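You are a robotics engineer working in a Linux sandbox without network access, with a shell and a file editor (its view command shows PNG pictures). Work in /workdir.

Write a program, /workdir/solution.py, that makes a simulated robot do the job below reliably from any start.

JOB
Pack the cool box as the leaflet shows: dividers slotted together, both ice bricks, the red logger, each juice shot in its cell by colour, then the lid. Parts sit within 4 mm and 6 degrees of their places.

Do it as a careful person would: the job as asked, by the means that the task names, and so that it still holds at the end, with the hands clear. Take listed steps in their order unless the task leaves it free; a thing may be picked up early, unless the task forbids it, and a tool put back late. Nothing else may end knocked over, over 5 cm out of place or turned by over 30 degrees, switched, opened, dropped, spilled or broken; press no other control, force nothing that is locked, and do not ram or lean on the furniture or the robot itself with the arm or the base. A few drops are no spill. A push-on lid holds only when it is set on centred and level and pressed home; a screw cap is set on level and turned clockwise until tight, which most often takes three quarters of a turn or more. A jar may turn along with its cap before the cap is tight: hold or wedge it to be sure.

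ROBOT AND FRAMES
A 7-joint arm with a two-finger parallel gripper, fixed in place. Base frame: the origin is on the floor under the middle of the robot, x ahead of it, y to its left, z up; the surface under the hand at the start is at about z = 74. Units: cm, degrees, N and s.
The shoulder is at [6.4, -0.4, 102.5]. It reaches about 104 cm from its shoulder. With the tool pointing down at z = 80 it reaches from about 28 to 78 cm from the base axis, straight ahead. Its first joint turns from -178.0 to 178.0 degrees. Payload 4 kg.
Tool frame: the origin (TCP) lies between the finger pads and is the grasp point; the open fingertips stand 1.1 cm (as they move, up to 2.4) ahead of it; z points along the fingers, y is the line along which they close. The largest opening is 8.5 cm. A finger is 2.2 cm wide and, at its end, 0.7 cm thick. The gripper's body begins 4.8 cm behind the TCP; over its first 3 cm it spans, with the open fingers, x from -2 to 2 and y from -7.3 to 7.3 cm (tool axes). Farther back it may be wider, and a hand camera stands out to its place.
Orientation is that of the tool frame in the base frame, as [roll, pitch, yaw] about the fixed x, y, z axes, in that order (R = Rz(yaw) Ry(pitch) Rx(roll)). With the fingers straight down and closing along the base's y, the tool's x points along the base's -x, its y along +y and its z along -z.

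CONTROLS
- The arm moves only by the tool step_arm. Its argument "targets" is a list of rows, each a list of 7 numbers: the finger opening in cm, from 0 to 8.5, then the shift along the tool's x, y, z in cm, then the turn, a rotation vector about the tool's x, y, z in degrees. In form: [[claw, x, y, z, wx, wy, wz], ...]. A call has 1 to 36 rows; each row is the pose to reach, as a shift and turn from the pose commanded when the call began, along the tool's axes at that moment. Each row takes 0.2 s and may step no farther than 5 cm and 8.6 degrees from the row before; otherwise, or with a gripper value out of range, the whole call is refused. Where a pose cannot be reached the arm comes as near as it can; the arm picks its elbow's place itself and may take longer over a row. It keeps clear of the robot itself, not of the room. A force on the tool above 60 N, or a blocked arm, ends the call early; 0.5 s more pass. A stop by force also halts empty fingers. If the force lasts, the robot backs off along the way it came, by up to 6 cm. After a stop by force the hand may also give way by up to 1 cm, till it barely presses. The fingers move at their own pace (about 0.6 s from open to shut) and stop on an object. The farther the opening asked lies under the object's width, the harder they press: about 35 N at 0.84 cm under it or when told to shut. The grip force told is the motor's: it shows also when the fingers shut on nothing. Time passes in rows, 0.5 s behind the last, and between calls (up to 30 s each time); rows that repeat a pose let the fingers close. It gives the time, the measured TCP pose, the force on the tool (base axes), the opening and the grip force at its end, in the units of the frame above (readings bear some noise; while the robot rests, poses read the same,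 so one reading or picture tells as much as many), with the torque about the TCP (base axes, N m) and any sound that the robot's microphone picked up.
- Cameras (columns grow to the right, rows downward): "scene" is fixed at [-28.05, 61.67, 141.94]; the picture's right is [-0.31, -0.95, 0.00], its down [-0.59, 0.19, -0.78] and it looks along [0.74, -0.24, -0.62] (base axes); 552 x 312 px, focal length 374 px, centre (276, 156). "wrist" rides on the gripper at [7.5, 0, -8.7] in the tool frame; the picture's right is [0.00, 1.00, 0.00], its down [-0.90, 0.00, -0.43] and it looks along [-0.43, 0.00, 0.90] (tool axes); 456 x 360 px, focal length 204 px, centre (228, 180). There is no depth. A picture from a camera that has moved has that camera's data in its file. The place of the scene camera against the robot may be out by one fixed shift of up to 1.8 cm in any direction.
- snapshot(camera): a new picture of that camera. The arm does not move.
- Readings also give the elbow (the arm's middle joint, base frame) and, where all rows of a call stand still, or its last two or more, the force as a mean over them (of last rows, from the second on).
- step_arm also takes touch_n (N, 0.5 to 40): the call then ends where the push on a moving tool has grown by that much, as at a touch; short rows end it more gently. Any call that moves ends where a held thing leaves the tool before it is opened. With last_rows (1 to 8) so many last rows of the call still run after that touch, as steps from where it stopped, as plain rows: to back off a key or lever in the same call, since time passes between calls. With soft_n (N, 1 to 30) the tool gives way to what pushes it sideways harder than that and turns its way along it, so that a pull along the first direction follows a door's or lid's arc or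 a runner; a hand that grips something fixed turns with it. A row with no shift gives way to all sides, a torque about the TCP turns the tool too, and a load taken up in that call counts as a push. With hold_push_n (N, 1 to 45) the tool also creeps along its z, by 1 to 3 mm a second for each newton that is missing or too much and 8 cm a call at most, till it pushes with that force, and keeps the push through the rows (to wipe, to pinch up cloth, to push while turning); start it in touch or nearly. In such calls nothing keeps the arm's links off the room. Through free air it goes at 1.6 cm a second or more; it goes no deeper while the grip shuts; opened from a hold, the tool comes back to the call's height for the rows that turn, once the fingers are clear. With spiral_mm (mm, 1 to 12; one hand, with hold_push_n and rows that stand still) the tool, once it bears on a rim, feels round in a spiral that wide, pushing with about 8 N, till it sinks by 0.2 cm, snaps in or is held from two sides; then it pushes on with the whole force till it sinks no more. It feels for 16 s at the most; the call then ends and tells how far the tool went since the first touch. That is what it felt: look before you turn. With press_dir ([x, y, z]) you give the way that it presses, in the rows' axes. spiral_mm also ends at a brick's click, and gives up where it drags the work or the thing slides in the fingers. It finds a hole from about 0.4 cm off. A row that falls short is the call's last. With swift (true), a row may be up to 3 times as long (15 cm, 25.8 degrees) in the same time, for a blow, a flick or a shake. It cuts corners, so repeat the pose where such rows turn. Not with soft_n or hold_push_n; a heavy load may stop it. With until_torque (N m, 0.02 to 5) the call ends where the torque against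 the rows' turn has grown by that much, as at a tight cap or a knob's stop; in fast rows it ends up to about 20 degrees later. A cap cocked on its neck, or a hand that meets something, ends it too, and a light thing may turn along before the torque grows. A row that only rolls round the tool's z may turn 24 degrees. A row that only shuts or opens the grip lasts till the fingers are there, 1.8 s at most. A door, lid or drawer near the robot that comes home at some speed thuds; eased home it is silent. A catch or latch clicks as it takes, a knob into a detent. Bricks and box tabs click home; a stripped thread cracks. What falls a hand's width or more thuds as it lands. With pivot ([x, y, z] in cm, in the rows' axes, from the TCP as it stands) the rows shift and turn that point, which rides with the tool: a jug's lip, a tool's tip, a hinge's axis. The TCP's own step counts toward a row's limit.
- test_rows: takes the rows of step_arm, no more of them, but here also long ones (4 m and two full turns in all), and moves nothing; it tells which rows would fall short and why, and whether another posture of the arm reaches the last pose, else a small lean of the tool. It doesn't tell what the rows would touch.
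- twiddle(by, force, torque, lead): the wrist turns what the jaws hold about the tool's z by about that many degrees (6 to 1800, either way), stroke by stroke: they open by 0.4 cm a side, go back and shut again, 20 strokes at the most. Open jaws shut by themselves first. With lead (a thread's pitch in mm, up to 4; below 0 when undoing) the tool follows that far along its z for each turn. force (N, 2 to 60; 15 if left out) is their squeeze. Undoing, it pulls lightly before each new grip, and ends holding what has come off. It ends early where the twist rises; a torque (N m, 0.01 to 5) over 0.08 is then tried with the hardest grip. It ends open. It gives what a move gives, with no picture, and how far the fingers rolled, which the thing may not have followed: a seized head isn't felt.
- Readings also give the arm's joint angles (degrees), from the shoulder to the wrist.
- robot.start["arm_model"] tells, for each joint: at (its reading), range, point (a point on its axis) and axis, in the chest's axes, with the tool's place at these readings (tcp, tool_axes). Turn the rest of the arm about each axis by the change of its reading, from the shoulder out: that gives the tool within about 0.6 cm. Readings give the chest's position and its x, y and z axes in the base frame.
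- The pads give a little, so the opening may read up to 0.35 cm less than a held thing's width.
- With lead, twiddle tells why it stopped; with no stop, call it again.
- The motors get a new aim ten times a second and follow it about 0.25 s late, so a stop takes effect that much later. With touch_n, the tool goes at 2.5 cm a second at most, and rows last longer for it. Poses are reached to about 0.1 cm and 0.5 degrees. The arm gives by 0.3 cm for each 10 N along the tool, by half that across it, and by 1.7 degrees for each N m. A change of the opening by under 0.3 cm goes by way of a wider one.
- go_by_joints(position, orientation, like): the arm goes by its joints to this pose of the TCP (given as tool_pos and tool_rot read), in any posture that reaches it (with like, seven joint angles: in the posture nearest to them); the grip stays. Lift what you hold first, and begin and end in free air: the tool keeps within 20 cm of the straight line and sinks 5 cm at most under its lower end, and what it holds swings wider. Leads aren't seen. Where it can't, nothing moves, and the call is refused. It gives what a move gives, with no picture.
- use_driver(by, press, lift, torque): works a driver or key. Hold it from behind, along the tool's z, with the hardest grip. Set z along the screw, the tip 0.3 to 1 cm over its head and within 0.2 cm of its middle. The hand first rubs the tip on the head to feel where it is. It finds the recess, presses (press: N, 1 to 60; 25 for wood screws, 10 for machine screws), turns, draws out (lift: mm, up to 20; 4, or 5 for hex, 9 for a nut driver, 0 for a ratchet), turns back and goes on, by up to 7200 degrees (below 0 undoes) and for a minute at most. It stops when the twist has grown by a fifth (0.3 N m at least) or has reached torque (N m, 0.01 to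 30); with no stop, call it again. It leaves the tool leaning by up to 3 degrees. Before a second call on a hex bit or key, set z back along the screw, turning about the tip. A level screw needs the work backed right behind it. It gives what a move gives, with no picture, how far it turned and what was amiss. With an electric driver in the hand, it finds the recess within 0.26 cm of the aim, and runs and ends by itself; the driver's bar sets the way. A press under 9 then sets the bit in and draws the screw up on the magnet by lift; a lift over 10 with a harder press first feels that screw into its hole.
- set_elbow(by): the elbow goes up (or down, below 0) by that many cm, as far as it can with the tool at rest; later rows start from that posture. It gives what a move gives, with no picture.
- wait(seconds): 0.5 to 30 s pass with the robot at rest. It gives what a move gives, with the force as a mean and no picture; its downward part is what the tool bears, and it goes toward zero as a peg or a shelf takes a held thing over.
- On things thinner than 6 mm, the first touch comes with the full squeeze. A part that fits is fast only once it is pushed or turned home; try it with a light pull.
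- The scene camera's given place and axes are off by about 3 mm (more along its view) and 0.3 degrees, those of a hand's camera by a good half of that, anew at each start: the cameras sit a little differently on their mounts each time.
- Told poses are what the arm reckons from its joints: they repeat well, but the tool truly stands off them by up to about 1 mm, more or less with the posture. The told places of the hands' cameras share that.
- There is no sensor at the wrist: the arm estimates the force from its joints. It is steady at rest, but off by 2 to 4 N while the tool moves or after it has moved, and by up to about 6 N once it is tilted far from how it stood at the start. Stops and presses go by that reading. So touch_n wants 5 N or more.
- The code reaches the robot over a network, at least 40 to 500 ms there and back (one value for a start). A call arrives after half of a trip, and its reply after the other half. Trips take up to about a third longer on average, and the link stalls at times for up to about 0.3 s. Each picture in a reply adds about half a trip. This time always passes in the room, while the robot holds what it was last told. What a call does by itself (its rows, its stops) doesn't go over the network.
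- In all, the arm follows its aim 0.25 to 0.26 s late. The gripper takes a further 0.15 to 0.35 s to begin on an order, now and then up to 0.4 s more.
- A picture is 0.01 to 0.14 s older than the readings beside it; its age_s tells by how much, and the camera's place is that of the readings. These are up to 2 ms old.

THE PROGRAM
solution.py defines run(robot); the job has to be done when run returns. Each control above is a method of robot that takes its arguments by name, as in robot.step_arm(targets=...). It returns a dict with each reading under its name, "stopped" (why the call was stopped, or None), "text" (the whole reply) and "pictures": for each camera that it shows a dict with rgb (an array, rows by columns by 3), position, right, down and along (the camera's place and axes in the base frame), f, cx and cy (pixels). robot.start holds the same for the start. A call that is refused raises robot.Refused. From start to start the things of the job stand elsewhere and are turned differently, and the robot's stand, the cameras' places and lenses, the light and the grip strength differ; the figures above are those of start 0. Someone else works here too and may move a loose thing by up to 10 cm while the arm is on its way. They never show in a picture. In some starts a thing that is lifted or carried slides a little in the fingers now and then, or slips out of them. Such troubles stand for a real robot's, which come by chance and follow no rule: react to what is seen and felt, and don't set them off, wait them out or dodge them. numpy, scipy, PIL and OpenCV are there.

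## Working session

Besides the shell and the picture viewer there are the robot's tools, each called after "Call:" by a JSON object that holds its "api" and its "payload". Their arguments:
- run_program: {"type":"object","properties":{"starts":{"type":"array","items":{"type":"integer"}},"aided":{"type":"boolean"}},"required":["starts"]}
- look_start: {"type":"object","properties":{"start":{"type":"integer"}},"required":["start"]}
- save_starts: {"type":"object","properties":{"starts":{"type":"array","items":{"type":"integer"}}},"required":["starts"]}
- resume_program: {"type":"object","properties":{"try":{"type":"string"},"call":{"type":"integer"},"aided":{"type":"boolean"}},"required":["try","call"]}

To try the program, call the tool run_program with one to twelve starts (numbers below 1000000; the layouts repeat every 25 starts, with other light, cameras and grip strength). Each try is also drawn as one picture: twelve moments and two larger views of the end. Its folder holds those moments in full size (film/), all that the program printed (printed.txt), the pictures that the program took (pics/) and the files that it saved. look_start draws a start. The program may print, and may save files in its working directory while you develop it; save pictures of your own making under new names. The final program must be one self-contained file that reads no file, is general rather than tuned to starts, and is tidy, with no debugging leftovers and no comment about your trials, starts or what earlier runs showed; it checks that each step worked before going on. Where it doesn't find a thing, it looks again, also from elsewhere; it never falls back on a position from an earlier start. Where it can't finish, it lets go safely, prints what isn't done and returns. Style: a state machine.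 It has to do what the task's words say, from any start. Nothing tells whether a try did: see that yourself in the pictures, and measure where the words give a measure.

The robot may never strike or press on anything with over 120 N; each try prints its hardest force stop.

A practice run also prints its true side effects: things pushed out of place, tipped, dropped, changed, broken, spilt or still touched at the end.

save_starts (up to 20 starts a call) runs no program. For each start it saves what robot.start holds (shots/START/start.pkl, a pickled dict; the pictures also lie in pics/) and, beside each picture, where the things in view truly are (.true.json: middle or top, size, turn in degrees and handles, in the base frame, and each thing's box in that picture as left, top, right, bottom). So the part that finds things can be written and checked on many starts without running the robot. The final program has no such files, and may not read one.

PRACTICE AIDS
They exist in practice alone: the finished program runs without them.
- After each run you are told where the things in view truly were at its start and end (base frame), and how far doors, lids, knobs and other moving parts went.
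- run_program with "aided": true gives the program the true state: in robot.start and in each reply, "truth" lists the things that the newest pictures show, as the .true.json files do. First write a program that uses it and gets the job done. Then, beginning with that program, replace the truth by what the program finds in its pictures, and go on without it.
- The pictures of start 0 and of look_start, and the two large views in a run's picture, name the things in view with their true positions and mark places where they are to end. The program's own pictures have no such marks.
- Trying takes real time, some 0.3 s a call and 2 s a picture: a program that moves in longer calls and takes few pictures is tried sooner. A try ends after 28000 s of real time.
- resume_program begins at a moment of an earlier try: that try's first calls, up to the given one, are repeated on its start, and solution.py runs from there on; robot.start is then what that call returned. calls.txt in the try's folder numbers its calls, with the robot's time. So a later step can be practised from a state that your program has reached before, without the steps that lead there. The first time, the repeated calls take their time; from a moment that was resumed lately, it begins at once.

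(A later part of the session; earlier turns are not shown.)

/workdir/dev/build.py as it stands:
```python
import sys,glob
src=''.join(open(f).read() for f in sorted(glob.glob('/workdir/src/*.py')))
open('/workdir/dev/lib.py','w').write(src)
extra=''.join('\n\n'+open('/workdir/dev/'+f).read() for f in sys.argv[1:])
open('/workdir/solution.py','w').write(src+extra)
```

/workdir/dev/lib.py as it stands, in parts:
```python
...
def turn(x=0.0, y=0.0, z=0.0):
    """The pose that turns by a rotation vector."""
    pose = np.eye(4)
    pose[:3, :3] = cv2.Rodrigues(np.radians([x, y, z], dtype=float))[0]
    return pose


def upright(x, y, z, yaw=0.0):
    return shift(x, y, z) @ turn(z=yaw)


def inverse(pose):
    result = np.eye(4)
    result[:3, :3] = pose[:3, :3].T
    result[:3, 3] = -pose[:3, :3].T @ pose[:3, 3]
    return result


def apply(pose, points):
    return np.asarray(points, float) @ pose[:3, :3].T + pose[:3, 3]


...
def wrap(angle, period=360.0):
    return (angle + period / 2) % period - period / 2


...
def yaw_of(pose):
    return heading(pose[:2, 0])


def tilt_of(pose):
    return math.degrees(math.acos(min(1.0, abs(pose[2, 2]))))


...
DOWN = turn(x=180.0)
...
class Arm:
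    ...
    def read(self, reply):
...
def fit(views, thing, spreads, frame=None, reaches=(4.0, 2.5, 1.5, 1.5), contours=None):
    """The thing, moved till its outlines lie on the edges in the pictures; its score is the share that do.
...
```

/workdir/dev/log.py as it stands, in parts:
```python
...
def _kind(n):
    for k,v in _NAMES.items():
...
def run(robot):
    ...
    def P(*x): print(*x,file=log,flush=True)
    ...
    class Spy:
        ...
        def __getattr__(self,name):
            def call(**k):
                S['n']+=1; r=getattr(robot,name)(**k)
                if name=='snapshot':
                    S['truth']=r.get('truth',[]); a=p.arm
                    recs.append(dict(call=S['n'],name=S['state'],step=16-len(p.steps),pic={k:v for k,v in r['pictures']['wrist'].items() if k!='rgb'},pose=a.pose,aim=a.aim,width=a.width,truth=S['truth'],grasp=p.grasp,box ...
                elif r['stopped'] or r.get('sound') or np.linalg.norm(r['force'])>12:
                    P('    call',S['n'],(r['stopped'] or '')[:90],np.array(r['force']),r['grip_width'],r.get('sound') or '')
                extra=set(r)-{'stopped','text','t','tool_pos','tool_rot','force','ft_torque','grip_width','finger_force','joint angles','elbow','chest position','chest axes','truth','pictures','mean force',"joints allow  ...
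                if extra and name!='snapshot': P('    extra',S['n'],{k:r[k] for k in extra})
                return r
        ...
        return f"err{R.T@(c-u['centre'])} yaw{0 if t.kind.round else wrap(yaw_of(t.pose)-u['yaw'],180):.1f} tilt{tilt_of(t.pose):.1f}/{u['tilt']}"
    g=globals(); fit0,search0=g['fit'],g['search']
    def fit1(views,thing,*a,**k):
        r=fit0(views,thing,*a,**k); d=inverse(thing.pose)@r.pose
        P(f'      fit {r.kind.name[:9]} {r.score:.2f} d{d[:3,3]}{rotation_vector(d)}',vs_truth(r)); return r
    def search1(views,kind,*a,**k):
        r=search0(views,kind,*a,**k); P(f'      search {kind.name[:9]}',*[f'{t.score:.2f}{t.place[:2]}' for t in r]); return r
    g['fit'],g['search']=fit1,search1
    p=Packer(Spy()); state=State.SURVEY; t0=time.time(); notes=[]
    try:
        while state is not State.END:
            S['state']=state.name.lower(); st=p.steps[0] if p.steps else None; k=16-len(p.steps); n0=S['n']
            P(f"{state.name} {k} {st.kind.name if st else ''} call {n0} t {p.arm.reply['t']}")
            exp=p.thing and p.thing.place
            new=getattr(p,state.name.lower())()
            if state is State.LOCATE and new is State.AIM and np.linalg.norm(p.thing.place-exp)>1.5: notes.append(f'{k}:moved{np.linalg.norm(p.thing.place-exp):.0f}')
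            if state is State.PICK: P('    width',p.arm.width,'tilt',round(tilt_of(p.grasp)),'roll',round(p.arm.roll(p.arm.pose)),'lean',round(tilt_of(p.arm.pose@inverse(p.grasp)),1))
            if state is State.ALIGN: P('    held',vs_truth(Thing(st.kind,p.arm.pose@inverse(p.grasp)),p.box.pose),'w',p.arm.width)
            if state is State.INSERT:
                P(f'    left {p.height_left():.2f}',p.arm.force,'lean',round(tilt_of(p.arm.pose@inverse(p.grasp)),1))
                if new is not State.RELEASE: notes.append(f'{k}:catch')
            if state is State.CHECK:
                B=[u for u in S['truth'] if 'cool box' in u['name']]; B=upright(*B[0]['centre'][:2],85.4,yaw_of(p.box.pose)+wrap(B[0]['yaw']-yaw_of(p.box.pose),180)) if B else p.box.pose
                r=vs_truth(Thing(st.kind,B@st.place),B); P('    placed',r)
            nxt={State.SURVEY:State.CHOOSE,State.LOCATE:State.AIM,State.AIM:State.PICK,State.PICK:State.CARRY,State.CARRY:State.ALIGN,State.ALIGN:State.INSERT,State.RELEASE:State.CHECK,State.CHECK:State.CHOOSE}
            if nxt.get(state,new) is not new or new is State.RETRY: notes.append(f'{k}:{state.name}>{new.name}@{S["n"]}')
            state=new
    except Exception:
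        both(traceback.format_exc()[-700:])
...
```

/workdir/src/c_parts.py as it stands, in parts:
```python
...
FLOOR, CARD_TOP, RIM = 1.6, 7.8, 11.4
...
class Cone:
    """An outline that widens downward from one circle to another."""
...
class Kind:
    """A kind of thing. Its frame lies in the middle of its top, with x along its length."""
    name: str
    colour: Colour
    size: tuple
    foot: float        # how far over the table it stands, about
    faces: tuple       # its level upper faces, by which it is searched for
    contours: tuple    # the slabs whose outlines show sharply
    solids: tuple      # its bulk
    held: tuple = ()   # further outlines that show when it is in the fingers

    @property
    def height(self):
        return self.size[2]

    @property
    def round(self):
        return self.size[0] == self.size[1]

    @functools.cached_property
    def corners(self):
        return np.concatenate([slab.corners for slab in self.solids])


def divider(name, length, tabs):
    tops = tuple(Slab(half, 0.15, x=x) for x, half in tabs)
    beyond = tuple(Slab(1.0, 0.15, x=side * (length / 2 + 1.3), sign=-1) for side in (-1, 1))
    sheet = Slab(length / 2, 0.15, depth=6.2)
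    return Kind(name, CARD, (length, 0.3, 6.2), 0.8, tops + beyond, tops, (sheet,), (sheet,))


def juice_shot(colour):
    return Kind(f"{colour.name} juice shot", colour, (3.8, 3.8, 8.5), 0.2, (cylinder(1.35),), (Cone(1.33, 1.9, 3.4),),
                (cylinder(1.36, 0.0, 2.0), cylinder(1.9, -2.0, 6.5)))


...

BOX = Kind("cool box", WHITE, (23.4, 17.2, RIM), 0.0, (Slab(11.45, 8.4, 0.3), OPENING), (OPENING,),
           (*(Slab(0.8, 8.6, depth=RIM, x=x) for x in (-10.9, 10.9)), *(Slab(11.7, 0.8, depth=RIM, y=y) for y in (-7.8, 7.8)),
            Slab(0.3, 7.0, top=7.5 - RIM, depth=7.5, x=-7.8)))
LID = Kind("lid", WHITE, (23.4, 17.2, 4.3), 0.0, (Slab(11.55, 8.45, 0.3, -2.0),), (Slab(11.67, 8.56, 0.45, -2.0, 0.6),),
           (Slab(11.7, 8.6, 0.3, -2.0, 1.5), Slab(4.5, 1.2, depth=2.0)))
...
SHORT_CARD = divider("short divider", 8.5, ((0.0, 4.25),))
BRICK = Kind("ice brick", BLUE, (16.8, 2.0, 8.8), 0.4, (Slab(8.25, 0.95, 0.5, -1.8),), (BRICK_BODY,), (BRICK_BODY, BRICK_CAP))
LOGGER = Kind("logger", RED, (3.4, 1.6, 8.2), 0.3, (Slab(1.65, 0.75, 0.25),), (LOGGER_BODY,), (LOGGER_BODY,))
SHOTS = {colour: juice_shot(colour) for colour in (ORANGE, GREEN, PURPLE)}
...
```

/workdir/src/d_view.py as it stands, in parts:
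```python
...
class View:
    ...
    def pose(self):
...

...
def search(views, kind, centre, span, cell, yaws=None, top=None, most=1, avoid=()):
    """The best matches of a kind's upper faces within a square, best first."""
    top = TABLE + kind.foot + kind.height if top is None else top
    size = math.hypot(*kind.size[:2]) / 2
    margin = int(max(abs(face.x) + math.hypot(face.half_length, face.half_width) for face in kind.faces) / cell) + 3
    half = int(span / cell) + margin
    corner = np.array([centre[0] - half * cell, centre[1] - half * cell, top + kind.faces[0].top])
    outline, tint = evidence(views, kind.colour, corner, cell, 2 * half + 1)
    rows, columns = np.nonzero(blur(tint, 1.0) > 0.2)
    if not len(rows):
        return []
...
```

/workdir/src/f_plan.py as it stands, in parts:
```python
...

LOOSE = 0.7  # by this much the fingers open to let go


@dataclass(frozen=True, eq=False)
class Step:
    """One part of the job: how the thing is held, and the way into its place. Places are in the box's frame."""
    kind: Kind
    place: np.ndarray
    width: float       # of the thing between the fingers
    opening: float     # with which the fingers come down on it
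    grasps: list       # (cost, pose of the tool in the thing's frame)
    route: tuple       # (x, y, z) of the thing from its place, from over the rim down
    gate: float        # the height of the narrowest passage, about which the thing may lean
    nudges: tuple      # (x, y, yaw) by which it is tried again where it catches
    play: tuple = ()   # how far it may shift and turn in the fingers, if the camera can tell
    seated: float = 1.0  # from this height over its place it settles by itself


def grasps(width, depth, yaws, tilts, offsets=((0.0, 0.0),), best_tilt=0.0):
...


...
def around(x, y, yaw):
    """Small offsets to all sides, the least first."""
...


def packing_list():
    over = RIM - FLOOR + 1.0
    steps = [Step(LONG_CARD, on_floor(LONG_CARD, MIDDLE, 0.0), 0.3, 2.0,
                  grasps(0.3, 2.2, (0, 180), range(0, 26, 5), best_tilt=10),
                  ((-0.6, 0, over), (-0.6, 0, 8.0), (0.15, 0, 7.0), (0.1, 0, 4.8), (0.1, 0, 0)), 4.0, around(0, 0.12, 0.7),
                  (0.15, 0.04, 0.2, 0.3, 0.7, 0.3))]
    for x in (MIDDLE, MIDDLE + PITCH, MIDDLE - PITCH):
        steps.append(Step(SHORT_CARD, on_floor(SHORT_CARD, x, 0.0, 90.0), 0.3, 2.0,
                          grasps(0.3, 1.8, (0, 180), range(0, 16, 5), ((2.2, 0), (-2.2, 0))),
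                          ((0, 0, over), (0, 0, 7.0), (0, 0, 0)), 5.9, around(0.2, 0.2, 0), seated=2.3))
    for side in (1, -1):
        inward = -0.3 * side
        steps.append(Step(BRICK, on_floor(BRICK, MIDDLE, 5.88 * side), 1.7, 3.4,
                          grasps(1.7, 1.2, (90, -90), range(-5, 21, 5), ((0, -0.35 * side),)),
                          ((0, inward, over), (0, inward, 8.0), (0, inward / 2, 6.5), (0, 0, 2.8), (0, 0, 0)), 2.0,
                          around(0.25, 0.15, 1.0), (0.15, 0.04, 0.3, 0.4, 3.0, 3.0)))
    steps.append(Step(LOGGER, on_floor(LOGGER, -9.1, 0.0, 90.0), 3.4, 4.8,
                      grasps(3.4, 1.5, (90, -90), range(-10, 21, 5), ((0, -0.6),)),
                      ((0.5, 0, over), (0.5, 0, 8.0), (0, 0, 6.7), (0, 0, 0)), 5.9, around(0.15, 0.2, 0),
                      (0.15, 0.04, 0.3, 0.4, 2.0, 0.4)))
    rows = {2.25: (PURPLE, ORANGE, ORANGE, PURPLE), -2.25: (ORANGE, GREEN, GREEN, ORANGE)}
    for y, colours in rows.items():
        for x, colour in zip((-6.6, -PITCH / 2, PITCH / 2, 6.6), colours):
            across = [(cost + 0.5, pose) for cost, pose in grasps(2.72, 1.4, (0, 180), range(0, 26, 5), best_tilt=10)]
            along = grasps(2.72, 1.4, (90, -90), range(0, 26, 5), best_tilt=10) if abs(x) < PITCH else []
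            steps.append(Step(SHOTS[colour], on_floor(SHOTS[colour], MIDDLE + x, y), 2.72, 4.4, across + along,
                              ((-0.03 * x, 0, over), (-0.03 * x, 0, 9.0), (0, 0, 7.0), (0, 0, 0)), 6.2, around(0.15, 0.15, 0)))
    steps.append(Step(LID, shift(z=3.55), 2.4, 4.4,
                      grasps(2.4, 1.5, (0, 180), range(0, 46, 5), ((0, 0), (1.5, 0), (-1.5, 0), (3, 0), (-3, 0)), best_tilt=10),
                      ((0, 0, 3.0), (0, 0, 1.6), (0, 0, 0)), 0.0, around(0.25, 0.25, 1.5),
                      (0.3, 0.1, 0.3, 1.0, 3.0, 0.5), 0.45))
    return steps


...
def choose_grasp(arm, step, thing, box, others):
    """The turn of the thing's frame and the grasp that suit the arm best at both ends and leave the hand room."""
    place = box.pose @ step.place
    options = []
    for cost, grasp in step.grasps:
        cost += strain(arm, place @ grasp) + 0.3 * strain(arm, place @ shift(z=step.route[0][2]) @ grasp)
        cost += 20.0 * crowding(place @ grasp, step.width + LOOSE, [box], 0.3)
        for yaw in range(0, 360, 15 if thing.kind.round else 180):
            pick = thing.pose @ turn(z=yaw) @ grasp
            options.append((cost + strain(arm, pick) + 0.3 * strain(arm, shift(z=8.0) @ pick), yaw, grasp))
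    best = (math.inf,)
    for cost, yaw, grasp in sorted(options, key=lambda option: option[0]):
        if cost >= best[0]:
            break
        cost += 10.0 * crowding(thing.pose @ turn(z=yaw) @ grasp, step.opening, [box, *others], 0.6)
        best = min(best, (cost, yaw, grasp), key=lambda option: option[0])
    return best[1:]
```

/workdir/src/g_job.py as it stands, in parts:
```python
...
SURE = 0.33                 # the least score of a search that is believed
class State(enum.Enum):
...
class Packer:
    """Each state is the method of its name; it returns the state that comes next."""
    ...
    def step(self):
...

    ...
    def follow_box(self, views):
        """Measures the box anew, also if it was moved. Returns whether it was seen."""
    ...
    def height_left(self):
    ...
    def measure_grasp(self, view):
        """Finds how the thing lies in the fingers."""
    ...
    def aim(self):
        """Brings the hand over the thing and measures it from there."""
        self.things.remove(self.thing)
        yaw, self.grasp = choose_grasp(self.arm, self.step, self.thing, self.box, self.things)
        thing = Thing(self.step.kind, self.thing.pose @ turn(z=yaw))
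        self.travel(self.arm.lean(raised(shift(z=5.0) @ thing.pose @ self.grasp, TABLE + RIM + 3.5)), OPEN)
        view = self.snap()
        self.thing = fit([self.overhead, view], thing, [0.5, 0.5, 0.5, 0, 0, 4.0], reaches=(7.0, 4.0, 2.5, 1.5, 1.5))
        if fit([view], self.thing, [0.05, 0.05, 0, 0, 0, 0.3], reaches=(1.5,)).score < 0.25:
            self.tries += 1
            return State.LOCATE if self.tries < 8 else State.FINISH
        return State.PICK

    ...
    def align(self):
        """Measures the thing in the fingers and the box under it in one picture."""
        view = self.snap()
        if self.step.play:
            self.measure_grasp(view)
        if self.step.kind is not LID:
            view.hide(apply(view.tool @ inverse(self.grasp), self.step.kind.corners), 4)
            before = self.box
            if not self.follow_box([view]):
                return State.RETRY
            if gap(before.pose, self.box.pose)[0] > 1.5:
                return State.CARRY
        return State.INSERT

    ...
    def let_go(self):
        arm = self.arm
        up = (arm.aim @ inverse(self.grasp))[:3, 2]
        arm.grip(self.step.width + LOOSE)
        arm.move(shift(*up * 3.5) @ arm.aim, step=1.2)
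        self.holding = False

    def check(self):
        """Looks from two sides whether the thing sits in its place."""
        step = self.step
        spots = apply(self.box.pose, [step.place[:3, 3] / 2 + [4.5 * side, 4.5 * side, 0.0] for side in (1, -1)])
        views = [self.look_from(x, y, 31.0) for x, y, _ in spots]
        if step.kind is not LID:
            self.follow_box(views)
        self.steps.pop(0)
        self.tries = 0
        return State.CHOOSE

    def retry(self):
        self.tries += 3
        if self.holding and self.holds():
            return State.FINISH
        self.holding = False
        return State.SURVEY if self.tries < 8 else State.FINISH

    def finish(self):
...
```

```bash
cd /workdir && python3 - <<'EOF'
def edit(p,*pairs):
    s=open(p).read()
    for a,b in zip(pairs[::2],pairs[1::2]):
        assert a in s,(p,a)
        s=s.replace(a,b)
    open(p,'w').write(s)
open('dev/ed.py','w').write('''def edit(p,*pairs):
    p='/workdir/'+p; s=open(p).read()
    for a,b in zip(pairs[::2],pairs[1::2]):
        assert a in s,(p,a)
        s=s.replace(a,b)
    open(p,'w').write(s)
''')
edit('src/c_parts.py',"    foot: float        # how far over the table it stands, about\n","    foot: tuple        # how far over the table it stands, and by how much that varies\n",
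"(length, 0.3, 6.2), 0.8,","(length, 0.3, 6.2), (0.8, 0.03),","(3.8, 3.8, 8.5), 0.2,","(3.8, 3.8, 8.5), (0.2, 0.1),","Cone(1.33, 1.9, 3.4)","Cone(1.33, 1.89, 3.4)",
"(23.4, 17.2, RIM), 0.0,","(23.4, 17.2, RIM), (0.0, 0.0),","(23.4, 17.2, 4.3), 0.0,","(23.4, 17.2, 4.3), (0.0, 0.05),","(16.8, 2.0, 8.8), 0.4,","(16.8, 2.0, 8.8), (0.4, 0.15),","(3.4, 1.6, 8.2), 0.3,","(3.4, 1.6, 8.2), (0.3, 0.4),")
edit('src/d_view.py',"kind.foot +","kind.foot[0] +")
edit('src/f_plan.py',"LOOSE = 0.7  # by this much the fingers open to let go\n\n\n","",
"    opening: float     # with which the fingers come down on it\n","    opening: float     # with which the fingers come down on it\n    loose: float       # and with which they let go\n",
"0.0), 0.3, 2.0,","0.0), 0.3, 2.0, 1.2,","90.0), 0.3, 2.0,","90.0), 0.3, 2.0, 1.2,","1.7, 3.4,","1.7, 3.4, 3.6,","3.4, 4.8,","3.4, 4.8, 4.2,","2.72, 4.4, across","2.72, 4.4, 3.4, across","2.4, 4.4,","2.4, 4.4, 3.8,",
"step.width + LOOSE","step.loose","grasps(2.72, 1.4,","grasps(2.72, 1.7,",
"(0.15, 0.04, 0.2, 0.3, 0.7, 0.3))]","(0.1, 0.04, 0.7, 0.3, 0.7, 0.3))]",
"seated=2.3","(0.05, 0.04, 0.7, 0.3, 0.5, 0.3), 2.3",
"(0.15, 0.04, 0.3, 0.4, 3.0, 3.0)","(0.1, 0.04, 0.5, 0.4, 2.0, 3.0)",
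"(0.15, 0.04, 0.3, 0.4, 2.0, 0.4)","(0.1, 0.04, 0.5, 0.4, 1.0, 0.4)",
"around(0.15, 0.15, 0)))","around(0.15, 0.15, 0),\n                              (0.04, 0.03, 0.5, 0.3, 0.5, 0.0)))",
"    play: tuple = ()   # how far it may shift and turn in the fingers, if the camera can tell","    play: tuple        # how far it may shift and turn in the fingers")
edit('src/g_job.py',"self.step.width + LOOSE","self.step.loose","        if self.step.play:\n            self.measure_grasp(view)","        self.measure_grasp(view)",
"[0.5, 0.5, 0.5, 0, 0, 4.0]","[0.5, 0.5, thing.kind.foot[1], 0, 0, 4.0]",
'''        if step.kind is not LID:
            self.follow_box(views)
''','''        if step.kind is not LID:
            self.follow_box(views)
        place = self.box.pose @ step.place
        yaws = yaw_of(place) - 9.0, yaw_of(place) + 9.0
        found = [thing for rise in (0.0, 0.8, 1.6, 3.0, 4.5, 6.0)
                 for thing in search(views, step.kind, place[:3, 3], 1.0, 0.12, yaws, place[2, 3] + rise)]
        best = max(found, key=lambda thing: thing.score, default=None)
        if not best or best.score < SURE:
            return State.RETRY
        self.thing = fit(views, best, [0.3, 0.3, 0.5, 0, 0, 3.0], reaches=(2.5, 1.5, 1.5))
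        if self.thing.place[2] - place[2, 3] > 0.45:
            return State.RETRY
''')
edit('dev/log.py',"""            if state is State.PICK: P(""","""            if state is State.AIM:
                T=[u for u in S['truth'] if _kind(u['name']) is st.kind and np.linalg.norm((u['centre']-p.thing.place)[:2])<1.5]; S['true']=T and T[0]
            if state is State.PICK and S.get('true'): S['rel']=apply(inverse(p.arm.pose),S['true']['centre']); S['up']=p.arm.pose[2,:3].copy()
            elif state is State.PICK: S['rel']=None
            if state is State.ALIGN and S.get('rel') is not None:
                c=apply(p.arm.pose,S['rel']); T=[u for u in S['truth'] if _kind(u['name']) is st.kind and np.linalg.norm(u['centre']-c)<3]
                if T:
                    d=(p.arm.pose@turn(y=-tilt_of(p.grasp))@DOWN)[:3,:3].T@(T[0]['centre']-c); dt=T[0]['tilt']-math.degrees(math.acos(min(1,(p.arm.pose[:3,:3]@S['up'])[2]))); P('    slide',d,round(dt,1))
                    if np.linalg.norm(d)>.25 or abs(dt)>1.6: notes.append(f'{k}:slid{d.round(1)}{dt:.0f}'.replace('  ',' '))
                    S['rel']=apply(inverse(p.arm.pose),T[0]['centre'])
            if state is State.CHECK and k==14:
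                B=[u for u in S['truth'] if 'cool box' in u['name']][0]; B=upright(*B['centre'][:2],85.4,yaw_of(p.box.pose)+wrap(B['yaw']-yaw_of(p.box.pose),180)); worst=[]
                for j,q in enumerate(packing_list()[:15]):
                    Q=B@q.place; c=apply(Q,[0,0,-q.kind.height/2]); T=[u for u in S['truth'] if _kind(u['name']) is q.kind and np.linalg.norm(u['centre']-c)<2]
                    if T:
                        d=B[:3,:3].T@(T[0]['centre']-c); a=0 if q.kind.round else wrap(T[0]['yaw']-yaw_of(Q),180); P('    final',j,d,round(a),T[0]['tilt']); worst.append((round(float(np.linalg.norm(d)),2),max(abs(round(a)),T[0]['tilt']),j))
                notes.append(f'final n{len(worst)} pos{max(worst)} ang{max(worst,key=lambda w:w[1])}')
            if state is State.PICK: P(""",
"P(f'    left {p.height_left():.2f}',","P(f'    left {S[\"left\"]:.2f}',","if new is not State.RELEASE: notes.append(f'{k}:catch')","if new is not State.RELEASE: notes.append(f'{k}:catch{S[\"left\"]:.1f}')",
"    p=Packer(Spy());","    hl=Packer.height_left\n    def hl1(self): S['left']=hl(self); return S['left']\n    Packer.height_left=hl1\n    p=Packer(Spy());",
"if extra and name!='snapshot'","extra={k for k in extra if not k.startswith('stopped')}\n                if extra and name!='snapshot'")
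EOF
python3 dev/build.py log.py; python3 -c "import solution"
```

```text
(no output)
```

Call:
{"api": "run_program", "payload": {"starts": [0,1,2,3,5,6,12,13], "aided": true}}

```text
start 0: the program crashed; ended at 0 s after 0 calls; force stops 0; side effects: none; picture: runs/018_start0/film.png
truly, at the start (base frame, cm): white cool box middle [47.2, 42.0, 79.7], turned -114.0 degrees; white foam lid middle [40.3, 75.5, 76.1], turned -53.0 degrees; long card divider middle [24.7, 59.9, 77.9], turned -38.0 degrees; short card divider middle [18.0, 60.7, 77.9], turned -38.0 degrees; short card divider middle [27.0, 53.6, 77.9], turned -38.0 degrees; short card divider middle [15.8, 57.8, 77.9], turned -38.0 degrees; red temperature logger middle [27.8, 47.4, 78.9], turned 32.0 degrees; blue ice brick middle [70.7, 28.0, 78.8], turned -45.0 degrees; blue ice brick middle [75.0, 32.2, 78.8], turned -45.0 degrees; orange juice shot middle [63.5, 24.7, 78.6], turned -45.0 degrees; green juice shot middle [54.4, 23.6, 78.6], turned -8.0 degrees; green juice shot middle [67.5, 20.8, 78.6], turned 29.0 degrees; orange juice shot middle [66.3, 11.7, 78.6], turned 66.0 degrees; purple juice shot middle [58.4, 19.7, 78.6], turned 103.0 degrees; orange juice shot middle [62.4, 15.7, 78.6], turned 140.0 degrees; orange juice shot middle [59.5, 28.7, 78.6], turned 177.0 degrees
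truly, at the end (base frame, cm): white cool box middle [47.2, 42.0, 79.7], turned -114.0 degrees; white foam lid middle [40.3, 75.5, 76.1], turned -53.0 degrees; long card divider middle [24.7, 59.9, 77.9], turned -38.0 degrees; short card divider middle [18.0, 60.7, 77.9], turned -38.0 degrees; short card divider middle [27.0, 53.6, 77.9], turned -38.0 degrees; short card divider middle [15.8, 57.8, 77.9], turned -38.0 degrees; red temperature logger middle [27.8, 47.4, 78.9], turned 32.0 degrees; blue ice brick middle [70.7, 28.0, 78.8], turned -45.0 degrees; blue ice brick middle [75.0, 32.2, 78.8], turned -45.0 degrees; orange juice shot middle [63.5, 24.7, 78.6], turned -45.0 degrees; green juice shot middle [54.4, 23.6, 78.6], turned -8.0 degrees; green juice shot middle [67.5, 20.8, 78.6], turned 29.0 degrees; orange juice shot middle [66.3, 11.7, 78.6], turned 66.0 degrees; purple juice shot middle [58.4, 19.7, 78.6], turned 103.0 degrees; orange juice shot middle [62.4, 15.7, 78.6], turned 140.0 degrees; orange juice shot middle [59.5, 28.7, 78.6], turned 177.0 degrees
Traceback (most recent call last):
  File "solution.py", line 1186, in run
    p=Packer(Spy()); state=State.SURVEY; t0=time.time(); notes=[]
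  File "solution.py", line 847, in __init__
    self.steps = packing_list()
                 ~~~~~~~~~~~~^^
  File "solution.py", line 744, in packing_list
    steps.append(Step(SHORT_CARD, on_floor(SHORT_CARD, x, 0.0, 90.0), 0.3, 2.0, 1.2, 1.2,
                 ~~~~^^^^^^^^^^^^^^^^^^^^^^^^^^^^^^^^^^^^^^^^^^^^^^^^^^^^^^^^^^^^^^^^^^^^
TypeError: Step.__init__() takes from 11 to 12 positional arguments but 13 were given

start 1: the program crashed; ended at 0 s after 0 calls; force stops 0; side effects: none; picture: runs/018_start1/film.png
truly, at the start (base frame, cm): white cool box middle [38.8, 47.9, 79.7], turned -128.0 degrees; white foam lid middle [31.3, 80.3, 76.1], turned 36.0 degrees; long card divider middle [17.8, 67.1, 77.9], turned -39.0 degrees; short card divider middle [11.2, 68.0, 77.9], turned -39.0 degrees; short card divider middle [20.0, 60.7, 77.9], turned -39.0 degrees; short card divider middle [8.9, 65.2, 77.9], turned -39.0 degrees; red temperature logger middle [16.4, 58.6, 78.9], turned 75.0 degrees; blue ice brick middle [63.6, 35.1, 78.8], turned -45.0 degrees; blue ice brick middle [67.9, 39.3, 78.8], turned -45.0 degrees; orange juice shot middle [56.4, 31.8, 78.6], turned -45.0 degrees; green juice shot middle [45.8, 30.4, 78.6], turned 32.0 degrees; green juice shot middle [60.4, 27.9, 78.6], turned 29.0 degrees; orange juice shot middle [59.3, 18.8, 78.6], turned 66.0 degrees; purple juice shot middle [46.8, 20.8, 78.2], turned 83.0 degrees; orange juice shot middle [55.3, 22.8, 78.6], turned 140.0 degrees; orange juice shot middle [52.5, 35.8, 78.6], turned 177.0 degrees
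truly, at the end (base frame, cm): white cool box middle [38.8, 47.9, 79.7], turned -128.0 degrees; white foam lid middle [31.3, 80.3, 76.1], turned 36.0 degrees; long card divider middle [17.8, 67.1, 77.9], turned -39.0 degrees; short card divider middle [11.2, 68.0, 77.9], turned -39.0 degrees; short card divider middle [20.0, 60.7, 77.9], turned -39.0 degrees; short card divider middle [8.9, 65.2, 77.9], turned -39.0 degrees; red temperature logger middle [16.4, 58.6, 78.9], turned 75.0 degrees; blue ice brick middle [63.6, 35.1, 78.8], turned -45.0 degrees; blue ice brick middle [67.9, 39.3, 78.8], turned -45.0 degrees; orange juice shot middle [56.4, 31.8, 78.6], turned -45.0 degrees; green juice shot middle [45.8, 30.4, 78.6], turned 32.0 degrees; green juice shot middle [60.4, 27.9, 78.6], turned 29.0 degrees; orange juice shot middle [59.3, 18.8, 78.6], turned 66.0 degrees; purple juice shot middle [46.8, 20.8, 78.2], turned 83.0 degrees; orange juice shot middle [55.3, 22.8, 78.6], turned 140.0 degrees; orange juice shot middle [52.5, 35.8, 78.6], turned 177.0 degrees
Traceback (most recent call last):
  File "solution.py", line 1186, in run
    p=Packer(Spy()); state=State.SURVEY; t0=time.time(); notes=[]
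  File "solution.py", line 847, in __init__
    self.steps = packing_list()
                 ~~~~~~~~~~~~^^
  File "solution.py", line 744, in packing_list
    steps.append(Step(SHORT_CARD, on_floor(SHORT_CARD, x, 0.0, 90.0), 0.3, 2.0, 1.2, 1.2,
                 ~~~~^^^^^^^^^^^^^^^^^^^^^^^^^^^^^^^^^^^^^^^^^^^^^^^^^^^^^^^^^^^^^^^^^^^^
TypeError: Step.__init__() takes from 11 to 12 positional arguments but 13 were given

start 2: the program crashed; ended at 0 s after 0 calls; force stops 0; side effects: none; picture: runs/018_start2/film.png
truly, at the start (base frame, cm): white cool box middle [51.4, 51.3, 79.7], turned 48.0 degrees; white foam lid middle [39.2, 77.0, 76.1], turned 85.0 degrees; long card divider middle [24.8, 65.8, 77.9], turned -45.0 degrees; short card divider middle [18.2, 67.3, 77.9], turned -45.0 degrees; short card divider middle [26.3, 59.3, 77.9], turned -45.0 degrees; short card divider middle [15.7, 64.8, 77.9], turned -45.0 degrees; red temperature logger middle [29.1, 51.6, 78.1], turned -136.0 degrees; blue ice brick middle [70.7, 35.1, 78.8], turned -45.0 degrees; blue ice brick middle [75.0, 39.3, 78.8], turned -45.0 degrees; orange juice shot middle [63.5, 31.8, 78.6], turned -45.0 degrees; green juice shot middle [44.0, 32.4, 78.2], turned -84.0 degrees; green juice shot middle [67.5, 27.9, 78.6], turned 29.0 degrees; orange juice shot middle [56.3, 18.5, 78.2], turned 72.0 degrees; purple juice shot middle [58.4, 26.7, 78.6], turned 103.0 degrees; orange juice shot middle [62.4, 22.8, 78.6], turned 140.0 degrees; orange juice shot middle [59.5, 35.8, 78.6], turned 177.0 degrees
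truly, at the end (base frame, cm): white cool box middle [51.4, 51.3, 79.7], turned 48.0 degrees; white foam lid middle [39.2, 77.0, 76.1], turned 85.0 degrees; long card divider middle [24.8, 65.8, 77.9], turned -45.0 degrees; short card divider middle [18.2, 67.3, 77.9], turned -45.0 degrees; short card divider middle [26.3, 59.3, 77.9], turned -45.0 degrees; short card divider middle [15.7, 64.8, 77.9], turned -45.0 degrees; red temperature logger middle [29.1, 51.6, 78.1], turned -136.0 degrees; blue ice brick middle [70.7, 35.1, 78.8], turned -45.0 degrees; blue ice brick middle [75.0, 39.3, 78.8], turned -45.0 degrees; orange juice shot middle [63.5, 31.8, 78.6], turned -45.0 degrees; green juice shot middle [44.0, 32.4, 78.2], turned -84.0 degrees; green juice shot middle [67.5, 27.9, 78.6], turned 29.0 degrees; orange juice shot middle [56.3, 18.5, 78.2], turned 72.0 degrees; purple juice shot middle [58.4, 26.7, 78.6], turned 103.0 degrees; orange juice shot middle [62.4, 22.8, 78.6], turned 140.0 degrees; orange juice shot middle [59.5, 35.8, 78.6], turned 177.0 degrees
Traceback (most recent call last):
  File "solution.py", line 1186, in run
    p=Packer(Spy()); state=State.SURVEY; t0=time.time(); notes=[]
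  File "solution.py", line 847, in __init__
    self.steps = packing_list()
                 ~~~~~~~~~~~~^^
  File "solution.py", line 744, in packing_list
    steps.append(Step(SHORT_CARD, on_floor(SHORT_CARD, x, 0.0, 90.0), 0.3, 2.0, 1.2, 1.2,
                 ~~~~^^^^^^^^^^^^^^^^^^^^^^^^^^^^^^^^^^^^^^^^^^^^^^^^^^^^^^^^^^^^^^^^^^^^
TypeError: Step.__init__() takes from 11 to 12 positional arguments but 13 were given

start 3: the program crashed; ended at 0 s after 0 calls; force stops 0; side effects: none; picture: runs/018_start3/film.png
truly, at the start (base frame, cm): white cool box middle [51.0, 49.6, 79.7], turned 40.0 degrees; white foam lid middle [38.4, 77.7, 76.1], turned -169.0 degrees; long card divider middle [21.2, 63.9, 77.9], turned -45.0 degrees; short card divider middle [14.6, 65.3, 77.9], turned -45.0 degrees; short card divider middle [22.7, 57.3, 77.9], turned -45.0 degrees; short card divider middle [12.1, 62.7, 77.9], turned -45.0 degrees; red temperature logger middle [29.8, 47.5, 78.1], turned 147.0 degrees; blue ice brick middle [67.2, 31.5, 78.8], turned -45.0 degrees; blue ice brick middle [71.4, 35.8, 78.8], turned -45.0 degrees; orange juice shot middle [60.0, 28.3, 78.6], turned -45.0 degrees; green juice shot middle [47.9, 19.7, 78.2], turned -70.0 degrees; green juice shot middle [63.9, 24.3, 78.6], turned 29.0 degrees; orange juice shot middle [65.2, 9.1, 78.2], turned -41.0 degrees; purple juice shot middle [54.9, 23.2, 78.6], turned 103.0 degrees; orange juice shot middle [58.8, 19.2, 78.6], turned 140.0 degrees; orange juice shot middle [56.0, 32.2, 78.6], turned 177.0 degrees
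truly, at the end (base frame, cm): white cool box middle [51.0, 49.6, 79.7], turned 40.0 degrees; white foam lid middle [38.4, 77.7, 76.1], turned -169.0 degrees; long card divider middle [21.2, 63.9, 77.9], turned -45.0 degrees; short card divider middle [14.6, 65.3, 77.9], turned -45.0 degrees; short card divider middle [22.7, 57.3, 77.9], turned -45.0 degrees; short card divider middle [12.1, 62.7, 77.9], turned -45.0 degrees; red temperature logger middle [29.8, 47.5, 78.1], turned 147.0 degrees; blue ice brick middle [67.2, 31.5, 78.8], turned -45.0 degrees; blue ice brick middle [71.4, 35.8, 78.8], turned -45.0 degrees; orange juice shot middle [60.0, 28.3, 78.6], turned -45.0 degrees; green juice shot middle [47.9, 19.7, 78.2], turned -70.0 degrees; green juice shot middle [63.9, 24.3, 78.6], turned 29.0 degrees; orange juice shot middle [65.2, 9.1, 78.2], turned -41.0 degrees; purple juice shot middle [54.9, 23.2, 78.6], turned 103.0 degrees; orange juice shot middle [58.8, 19.2, 78.6], turned 140.0 degrees; orange juice shot middle [56.0, 32.2, 78.6], turned 177.0 degrees
Traceback (most recent call last):
  File "solution.py", line 1186, in run
    p=Packer(Spy()); state=State.SURVEY; t0=time.time(); notes=[]
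  File "solution.py", line 847, in __init__
    self.steps = packing_list()
                 ~~~~~~~~~~~~^^
  File "solution.py", line 744, in packing_list
    steps.append(Step(SHORT_CARD, on_floor(SHORT_CARD, x, 0.0, 90.0), 0.3, 2.0, 1.2, 1.2,
                 ~~~~^^^^^^^^^^^^^^^^^^^^^^^^^^^^^^^^^^^^^^^^^^^^^^^^^^^^^^^^^^^^^^^^^^^^
TypeError: Step.__init__() takes from 11 to 12 positional arguments but 13 were given

start 5: the program crashed; ended at 0 s after 0 calls; force stops 0; side effects: none; picture: runs/018_start5/film.png
truly, at the start (base frame, cm): white cool box middle [48.8, 43.1, 79.7], turned -129.0 degrees; white foam lid middle [39.5, 69.7, 76.1], turned 50.0 degrees; long card divider middle [24.8, 58.8, 77.9], turned -45.0 degrees; short card divider middle [18.2, 60.2, 77.9], turned -45.0 degrees; short card divider middle [26.3, 52.2, 77.9], turned -45.0 degrees; short card divider middle [15.7, 57.7, 77.9], turned -45.0 degrees; red temperature logger middle [34.1, 46.7, 78.1], turned -102.0 degrees; blue ice brick middle [70.7, 28.0, 78.8], turned -45.0 degrees; blue ice brick middle [75.0, 32.2, 78.8], turned -45.0 degrees; orange juice shot middle [63.5, 24.7, 78.6], turned -45.0 degrees; green juice shot middle [54.4, 23.6, 78.6], turned -8.0 degrees; green juice shot middle [67.5, 20.8, 78.6], turned 29.0 degrees; orange juice shot middle [75.3, 6.2, 78.2], turned -61.0 degrees; purple juice shot middle [58.4, 19.7, 78.6], turned 103.0 degrees; orange juice shot middle [54.9, 12.7, 78.2], turned 98.0 degrees; orange juice shot middle [59.5, 28.7, 78.6], turned 177.0 degrees
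truly, at the end (base frame, cm): white cool box middle [48.8, 43.1, 79.7], turned -129.0 degrees; white foam lid middle [39.5, 69.7, 76.1], turned 50.0 degrees; long card divider middle [24.8, 58.8, 77.9], turned -45.0 degrees; short card divider middle [18.2, 60.2, 77.9], turned -45.0 degrees; short card divider middle [26.3, 52.2, 77.9], turned -45.0 degrees; short card divider middle [15.7, 57.7, 77.9], turned -45.0 degrees; red temperature logger middle [34.1, 46.7, 78.1], turned -102.0 degrees; blue ice brick middle [70.7, 28.0, 78.8], turned -45.0 degrees; blue ice brick middle [75.0, 32.2, 78.8], turned -45.0 degrees; orange juice shot middle [63.5, 24.7, 78.6], turned -45.0 degrees; green juice shot middle [54.4, 23.6, 78.6], turned -8.0 degrees; green juice shot middle [67.5, 20.8, 78.6], turned 29.0 degrees; orange juice shot middle [75.3, 6.2, 78.2], turned -61.0 degrees; purple juice shot middle [58.4, 19.7, 78.6], turned 103.0 degrees; orange juice shot middle [54.9, 12.7, 78.2], turned 98.0 degrees; orange juice shot middle [59.5, 28.7, 78.6], turned 177.0 degrees
Traceback (most recent call last):
  File "solution.py", line 1186, in run
    p=Packer(Spy()); state=State.SURVEY; t0=time.time(); notes=[]
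  File "solution.py", line 847, in __init__
    self.steps = packing_list()
                 ~~~~~~~~~~~~^^
  File "solution.py", line 744, in packing_list
    steps.append(Step(SHORT_CARD, on_floor(SHORT_CARD, x, 0.0, 90.0), 0.3, 2.0, 1.2, 1.2,
                 ~~~~^^^^^^^^^^^^^^^^^^^^^^^^^^^^^^^^^^^^^^^^^^^^^^^^^^^^^^^^^^^^^^^^^^^^
TypeError: Step.__init__() takes from 11 to 12 positional arguments but 13 were given

start 6: the program crashed; ended at 0 s after 0 calls; force stops 0; side effects: none; picture: runs/018_start6/film.png
truly, at the start (base frame, cm): white cool box middle [50.4, 42.2, 79.7], turned 42.0 degrees; white foam lid middle [37.2, 69.9, 76.1], turned 79.0 degrees; long card divider middle [20.7, 54.3, 77.9], turned -52.0 degrees; short card divider middle [14.4, 56.6, 77.9], turned -52.0 degrees; short card divider middle [21.4, 47.6, 77.9], turned -52.0 degrees; red temperature logger middle [28.0, 34.3, 78.1], turned -15.0 degrees; blue ice brick middle [67.2, 24.5, 78.8], turned -45.0 degrees; blue ice brick middle [71.4, 28.7, 78.8], turned -45.0 degrees; orange juice shot middle [60.0, 21.2, 78.6], turned -45.0 degrees; green juice shot middle [52.0, 20.2, 78.6], turned -120.0 degrees; green juice shot middle [63.9, 17.3, 78.6], turned 29.0 degrees; orange juice shot middle [75.0, 1.7, 78.2], turned -147.0 degrees; purple juice shot middle [48.2, 12.7, 78.2], turned -163.0 degrees; orange juice shot middle [55.3, 5.2, 78.2], turned 87.0 degrees; orange juice shot middle [56.0, 25.2, 78.6], turned 177.0 degrees; purple juice shot middle [75.6, 10.6, 78.2], turned 159.0 degrees
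truly, at the end (base frame, cm): white cool box middle [50.4, 42.2, 79.7], turned 42.0 degrees; white foam lid middle [37.2, 69.9, 76.1], turned 79.0 degrees; long card divider middle [20.7, 54.3, 77.9], turned -52.0 degrees; short card divider middle [14.4, 56.6, 77.9], turned -52.0 degrees; short card divider middle [21.4, 47.6, 77.9], turned -52.0 degrees; red temperature logger middle [28.0, 34.3, 78.1], turned -15.0 degrees; blue ice brick middle [67.2, 24.5, 78.8], turned -45.0 degrees; blue ice brick middle [71.4, 28.7, 78.8], turned -45.0 degrees; orange juice shot middle [60.0, 21.2, 78.6], turned -45.0 degrees; green juice shot middle [52.0, 20.2, 78.6], turned -120.0 degrees; green juice shot middle [63.9, 17.3, 78.6], turned 29.0 degrees; orange juice shot middle [75.0, 1.7, 78.2], turned -147.0 degrees; purple juice shot middle [48.2, 12.7, 78.2], turned -163.0 degrees; orange juice shot middle [55.3, 5.2, 78.2], turned 87.0 degrees; orange juice shot middle [56.0, 25.2, 78.6], turned 177.0 degrees; purple juice shot middle [75.6, 10.6, 78.2], turned 159.0 degrees
Traceback (most recent call last):
  File "solution.py", line 1186, in run
    p=Packer(Spy()); state=State.SURVEY; t0=time.time(); notes=[]
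  File "solution.py", line 847, in __init__
    self.steps = packing_list()
                 ~~~~~~~~~~~~^^
  File "solution.py", line 744, in packing_list
    steps.append(Step(SHORT_CARD, on_floor(SHORT_CARD, x, 0.0, 90.0), 0.3, 2.0, 1.2, 1.2,
                 ~~~~^^^^^^^^^^^^^^^^^^^^^^^^^^^^^^^^^^^^^^^^^^^^^^^^^^^^^^^^^^^^^^^^^^^^
TypeError: Step.__init__() takes from 11 to 12 positional arguments but 13 were given

start 12: the program crashed; ended at 0 s after 0 calls; force stops 0; side effects: none; picture: runs/018_start12/film.png
truly, at the start (base frame, cm): white cool box middle [48.4, 37.5, 79.7], turned 45.0 degrees; white foam lid middle [36.6, 59.5, 76.1], turned 149.0 degrees; long card divider middle [17.5, 50.7, 77.9], turned -34.0 degrees; short card divider middle [10.8, 50.9, 77.9], turned -34.0 degrees; short card divider middle [20.3, 44.6, 77.9], turned -34.0 degrees; short card divider middle [8.8, 47.9, 77.9], turned -34.0 degrees; red temperature logger middle [30.3, 33.5, 78.1], turned -14.0 degrees; blue ice brick middle [63.6, 20.9, 78.8], turned -45.0 degrees; blue ice brick middle [67.9, 25.2, 78.8], turned -45.0 degrees; orange juice shot middle [56.4, 17.7, 78.6], turned -45.0 degrees; green juice shot middle [48.6, 19.1, 78.6], turned -115.0 degrees; green juice shot middle [60.4, 13.7, 78.6], turned 29.0 degrees; orange juice shot middle [61.5, -4.6, 78.2], turned -120.0 degrees; purple juice shot middle [45.3, 7.4, 78.2], turned -154.0 degrees; orange juice shot middle [52.1, 1.5, 78.2], turned 29.0 degrees; orange juice shot middle [53.5, 24.4, 78.6], turned 131.0 degrees
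truly, at the end (base frame, cm): white cool box middle [48.4, 37.5, 79.7], turned 45.0 degrees; white foam lid middle [36.6, 59.5, 76.1], turned 149.0 degrees; long card divider middle [17.5, 50.7, 77.9], turned -34.0 degrees; short card divider middle [10.8, 50.9, 77.9], turned -34.0 degrees; short card divider middle [20.3, 44.6, 77.9], turned -34.0 degrees; short card divider middle [8.8, 47.9, 77.9], turned -34.0 degrees; red temperature logger middle [30.3, 33.5, 78.1], turned -14.0 degrees; blue ice brick middle [63.6, 20.9, 78.8], turned -45.0 degrees; blue ice brick middle [67.9, 25.2, 78.8], turned -45.0 degrees; orange juice shot middle [56.4, 17.7, 78.6], turned -45.0 degrees; green juice shot middle [48.6, 19.1, 78.6], turned -115.0 degrees; green juice shot middle [60.4, 13.7, 78.6], turned 29.0 degrees; orange juice shot middle [61.5, -4.6, 78.2], turned -120.0 degrees; purple juice shot middle [45.3, 7.4, 78.2], turned -154.0 degrees; orange juice shot middle [52.1, 1.5, 78.2], turned 29.0 degrees; orange juice shot middle [53.5, 24.4, 78.6], turned 131.0 degrees
Traceback (most recent call last):
  File "solution.py", line 1186, in run
    p=Packer(Spy()); state=State.SURVEY; t0=time.time(); notes=[]
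  File "solution.py", line 847, in __init__
    self.steps = packing_list()
                 ~~~~~~~~~~~~^^
  File "solution.py", line 744, in packing_list
    steps.append(Step(SHORT_CARD, on_floor(SHORT_CARD, x, 0.0, 90.0), 0.3, 2.0, 1.2, 1.2,
                 ~~~~^^^^^^^^^^^^^^^^^^^^^^^^^^^^^^^^^^^^^^^^^^^^^^^^^^^^^^^^^^^^^^^^^^^^
TypeError: Step.__init__() takes from 11 to 12 positional arguments but 13 were given

start 13: the program crashed; ended at 0 s after 0 calls; force stops 0; side effects: none; picture: runs/018_start13/film.png
truly, at the start (base frame, cm): white cool box middle [53.4, 51.4, 79.7], turned 54.0 degrees; white foam lid middle [37.3, 72.9, 76.1], turned -3.0 degrees; long card divider middle [20.1, 62.1, 77.9], turned -42.0 degrees; short card divider middle [13.4, 63.3, 77.9], turned -42.0 degrees; short card divider middle [21.9, 55.6, 77.9], turned -42.0 degrees; short card divider middle [11.0, 60.6, 77.9], turned -42.0 degrees; red temperature logger middle [35.6, 42.5, 78.1], turned 39.0 degrees; blue ice brick middle [66.8, 30.5, 78.8], turned -45.0 degrees; blue ice brick middle [71.0, 34.8, 78.8], turned -45.0 degrees; orange juice shot middle [59.6, 27.2, 78.6], turned -45.0 degrees; green juice shot middle [50.6, 26.0, 78.6], turned -8.0 degrees; green juice shot middle [63.6, 23.3, 78.6], turned 29.0 degrees; orange juice shot middle [77.3, 8.0, 78.2], turned 135.0 degrees; purple juice shot middle [54.6, 22.1, 78.6], turned 103.0 degrees; orange juice shot middle [61.7, 16.0, 78.6], turned -59.0 degrees; orange juice shot middle [55.6, 31.1, 78.6], turned 177.0 degrees
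truly, at the end (base frame, cm): white cool box middle [53.4, 51.4, 79.7], turned 54.0 degrees; white foam lid middle [37.3, 72.9, 76.1], turned -3.0 degrees; long card divider middle [20.1, 62.1, 77.9], turned -42.0 degrees; short card divider middle [13.4, 63.3, 77.9], turned -42.0 degrees; short card divider middle [21.9, 55.6, 77.9], turned -42.0 degrees; short card divider middle [11.0, 60.6, 77.9], turned -42.0 degrees; red temperature logger middle [35.6, 42.5, 78.1], turned 39.0 degrees; blue ice brick middle [66.8, 30.5, 78.8], turned -45.0 degrees; blue ice brick middle [71.0, 34.8, 78.8], turned -45.0 degrees; orange juice shot middle [59.6, 27.2, 78.6], turned -45.0 degrees; green juice shot middle [50.6, 26.0, 78.6], turned -8.0 degrees; green juice shot middle [63.6, 23.3, 78.6], turned 29.0 degrees; orange juice shot middle [77.3, 8.0, 78.2], turned 135.0 degrees; purple juice shot middle [54.6, 22.1, 78.6], turned 103.0 degrees; orange juice shot middle [61.7, 16.0, 78.6], turned -59.0 degrees; orange juice shot middle [55.6, 31.1, 78.6], turned 177.0 degrees
Traceback (most recent call last):
  File "solution.py", line 1186, in run
    p=Packer(Spy()); state=State.SURVEY; t0=time.time(); notes=[]
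  File "solution.py", line 847, in __init__
    self.steps = packing_list()
                 ~~~~~~~~~~~~^^
  File "solution.py", line 744, in packing_list
    steps.append(Step(SHORT_CARD, on_floor(SHORT_CARD, x, 0.0, 90.0), 0.3, 2.0, 1.2, 1.2,
                 ~~~~^^^^^^^^^^^^^^^^^^^^^^^^^^^^^^^^^^^^^^^^^^^^^^^^^^^^^^^^^^^^^^^^^^^^
TypeError: Step.__init__() takes from 11 to 12 positional arguments but 13 were given
```

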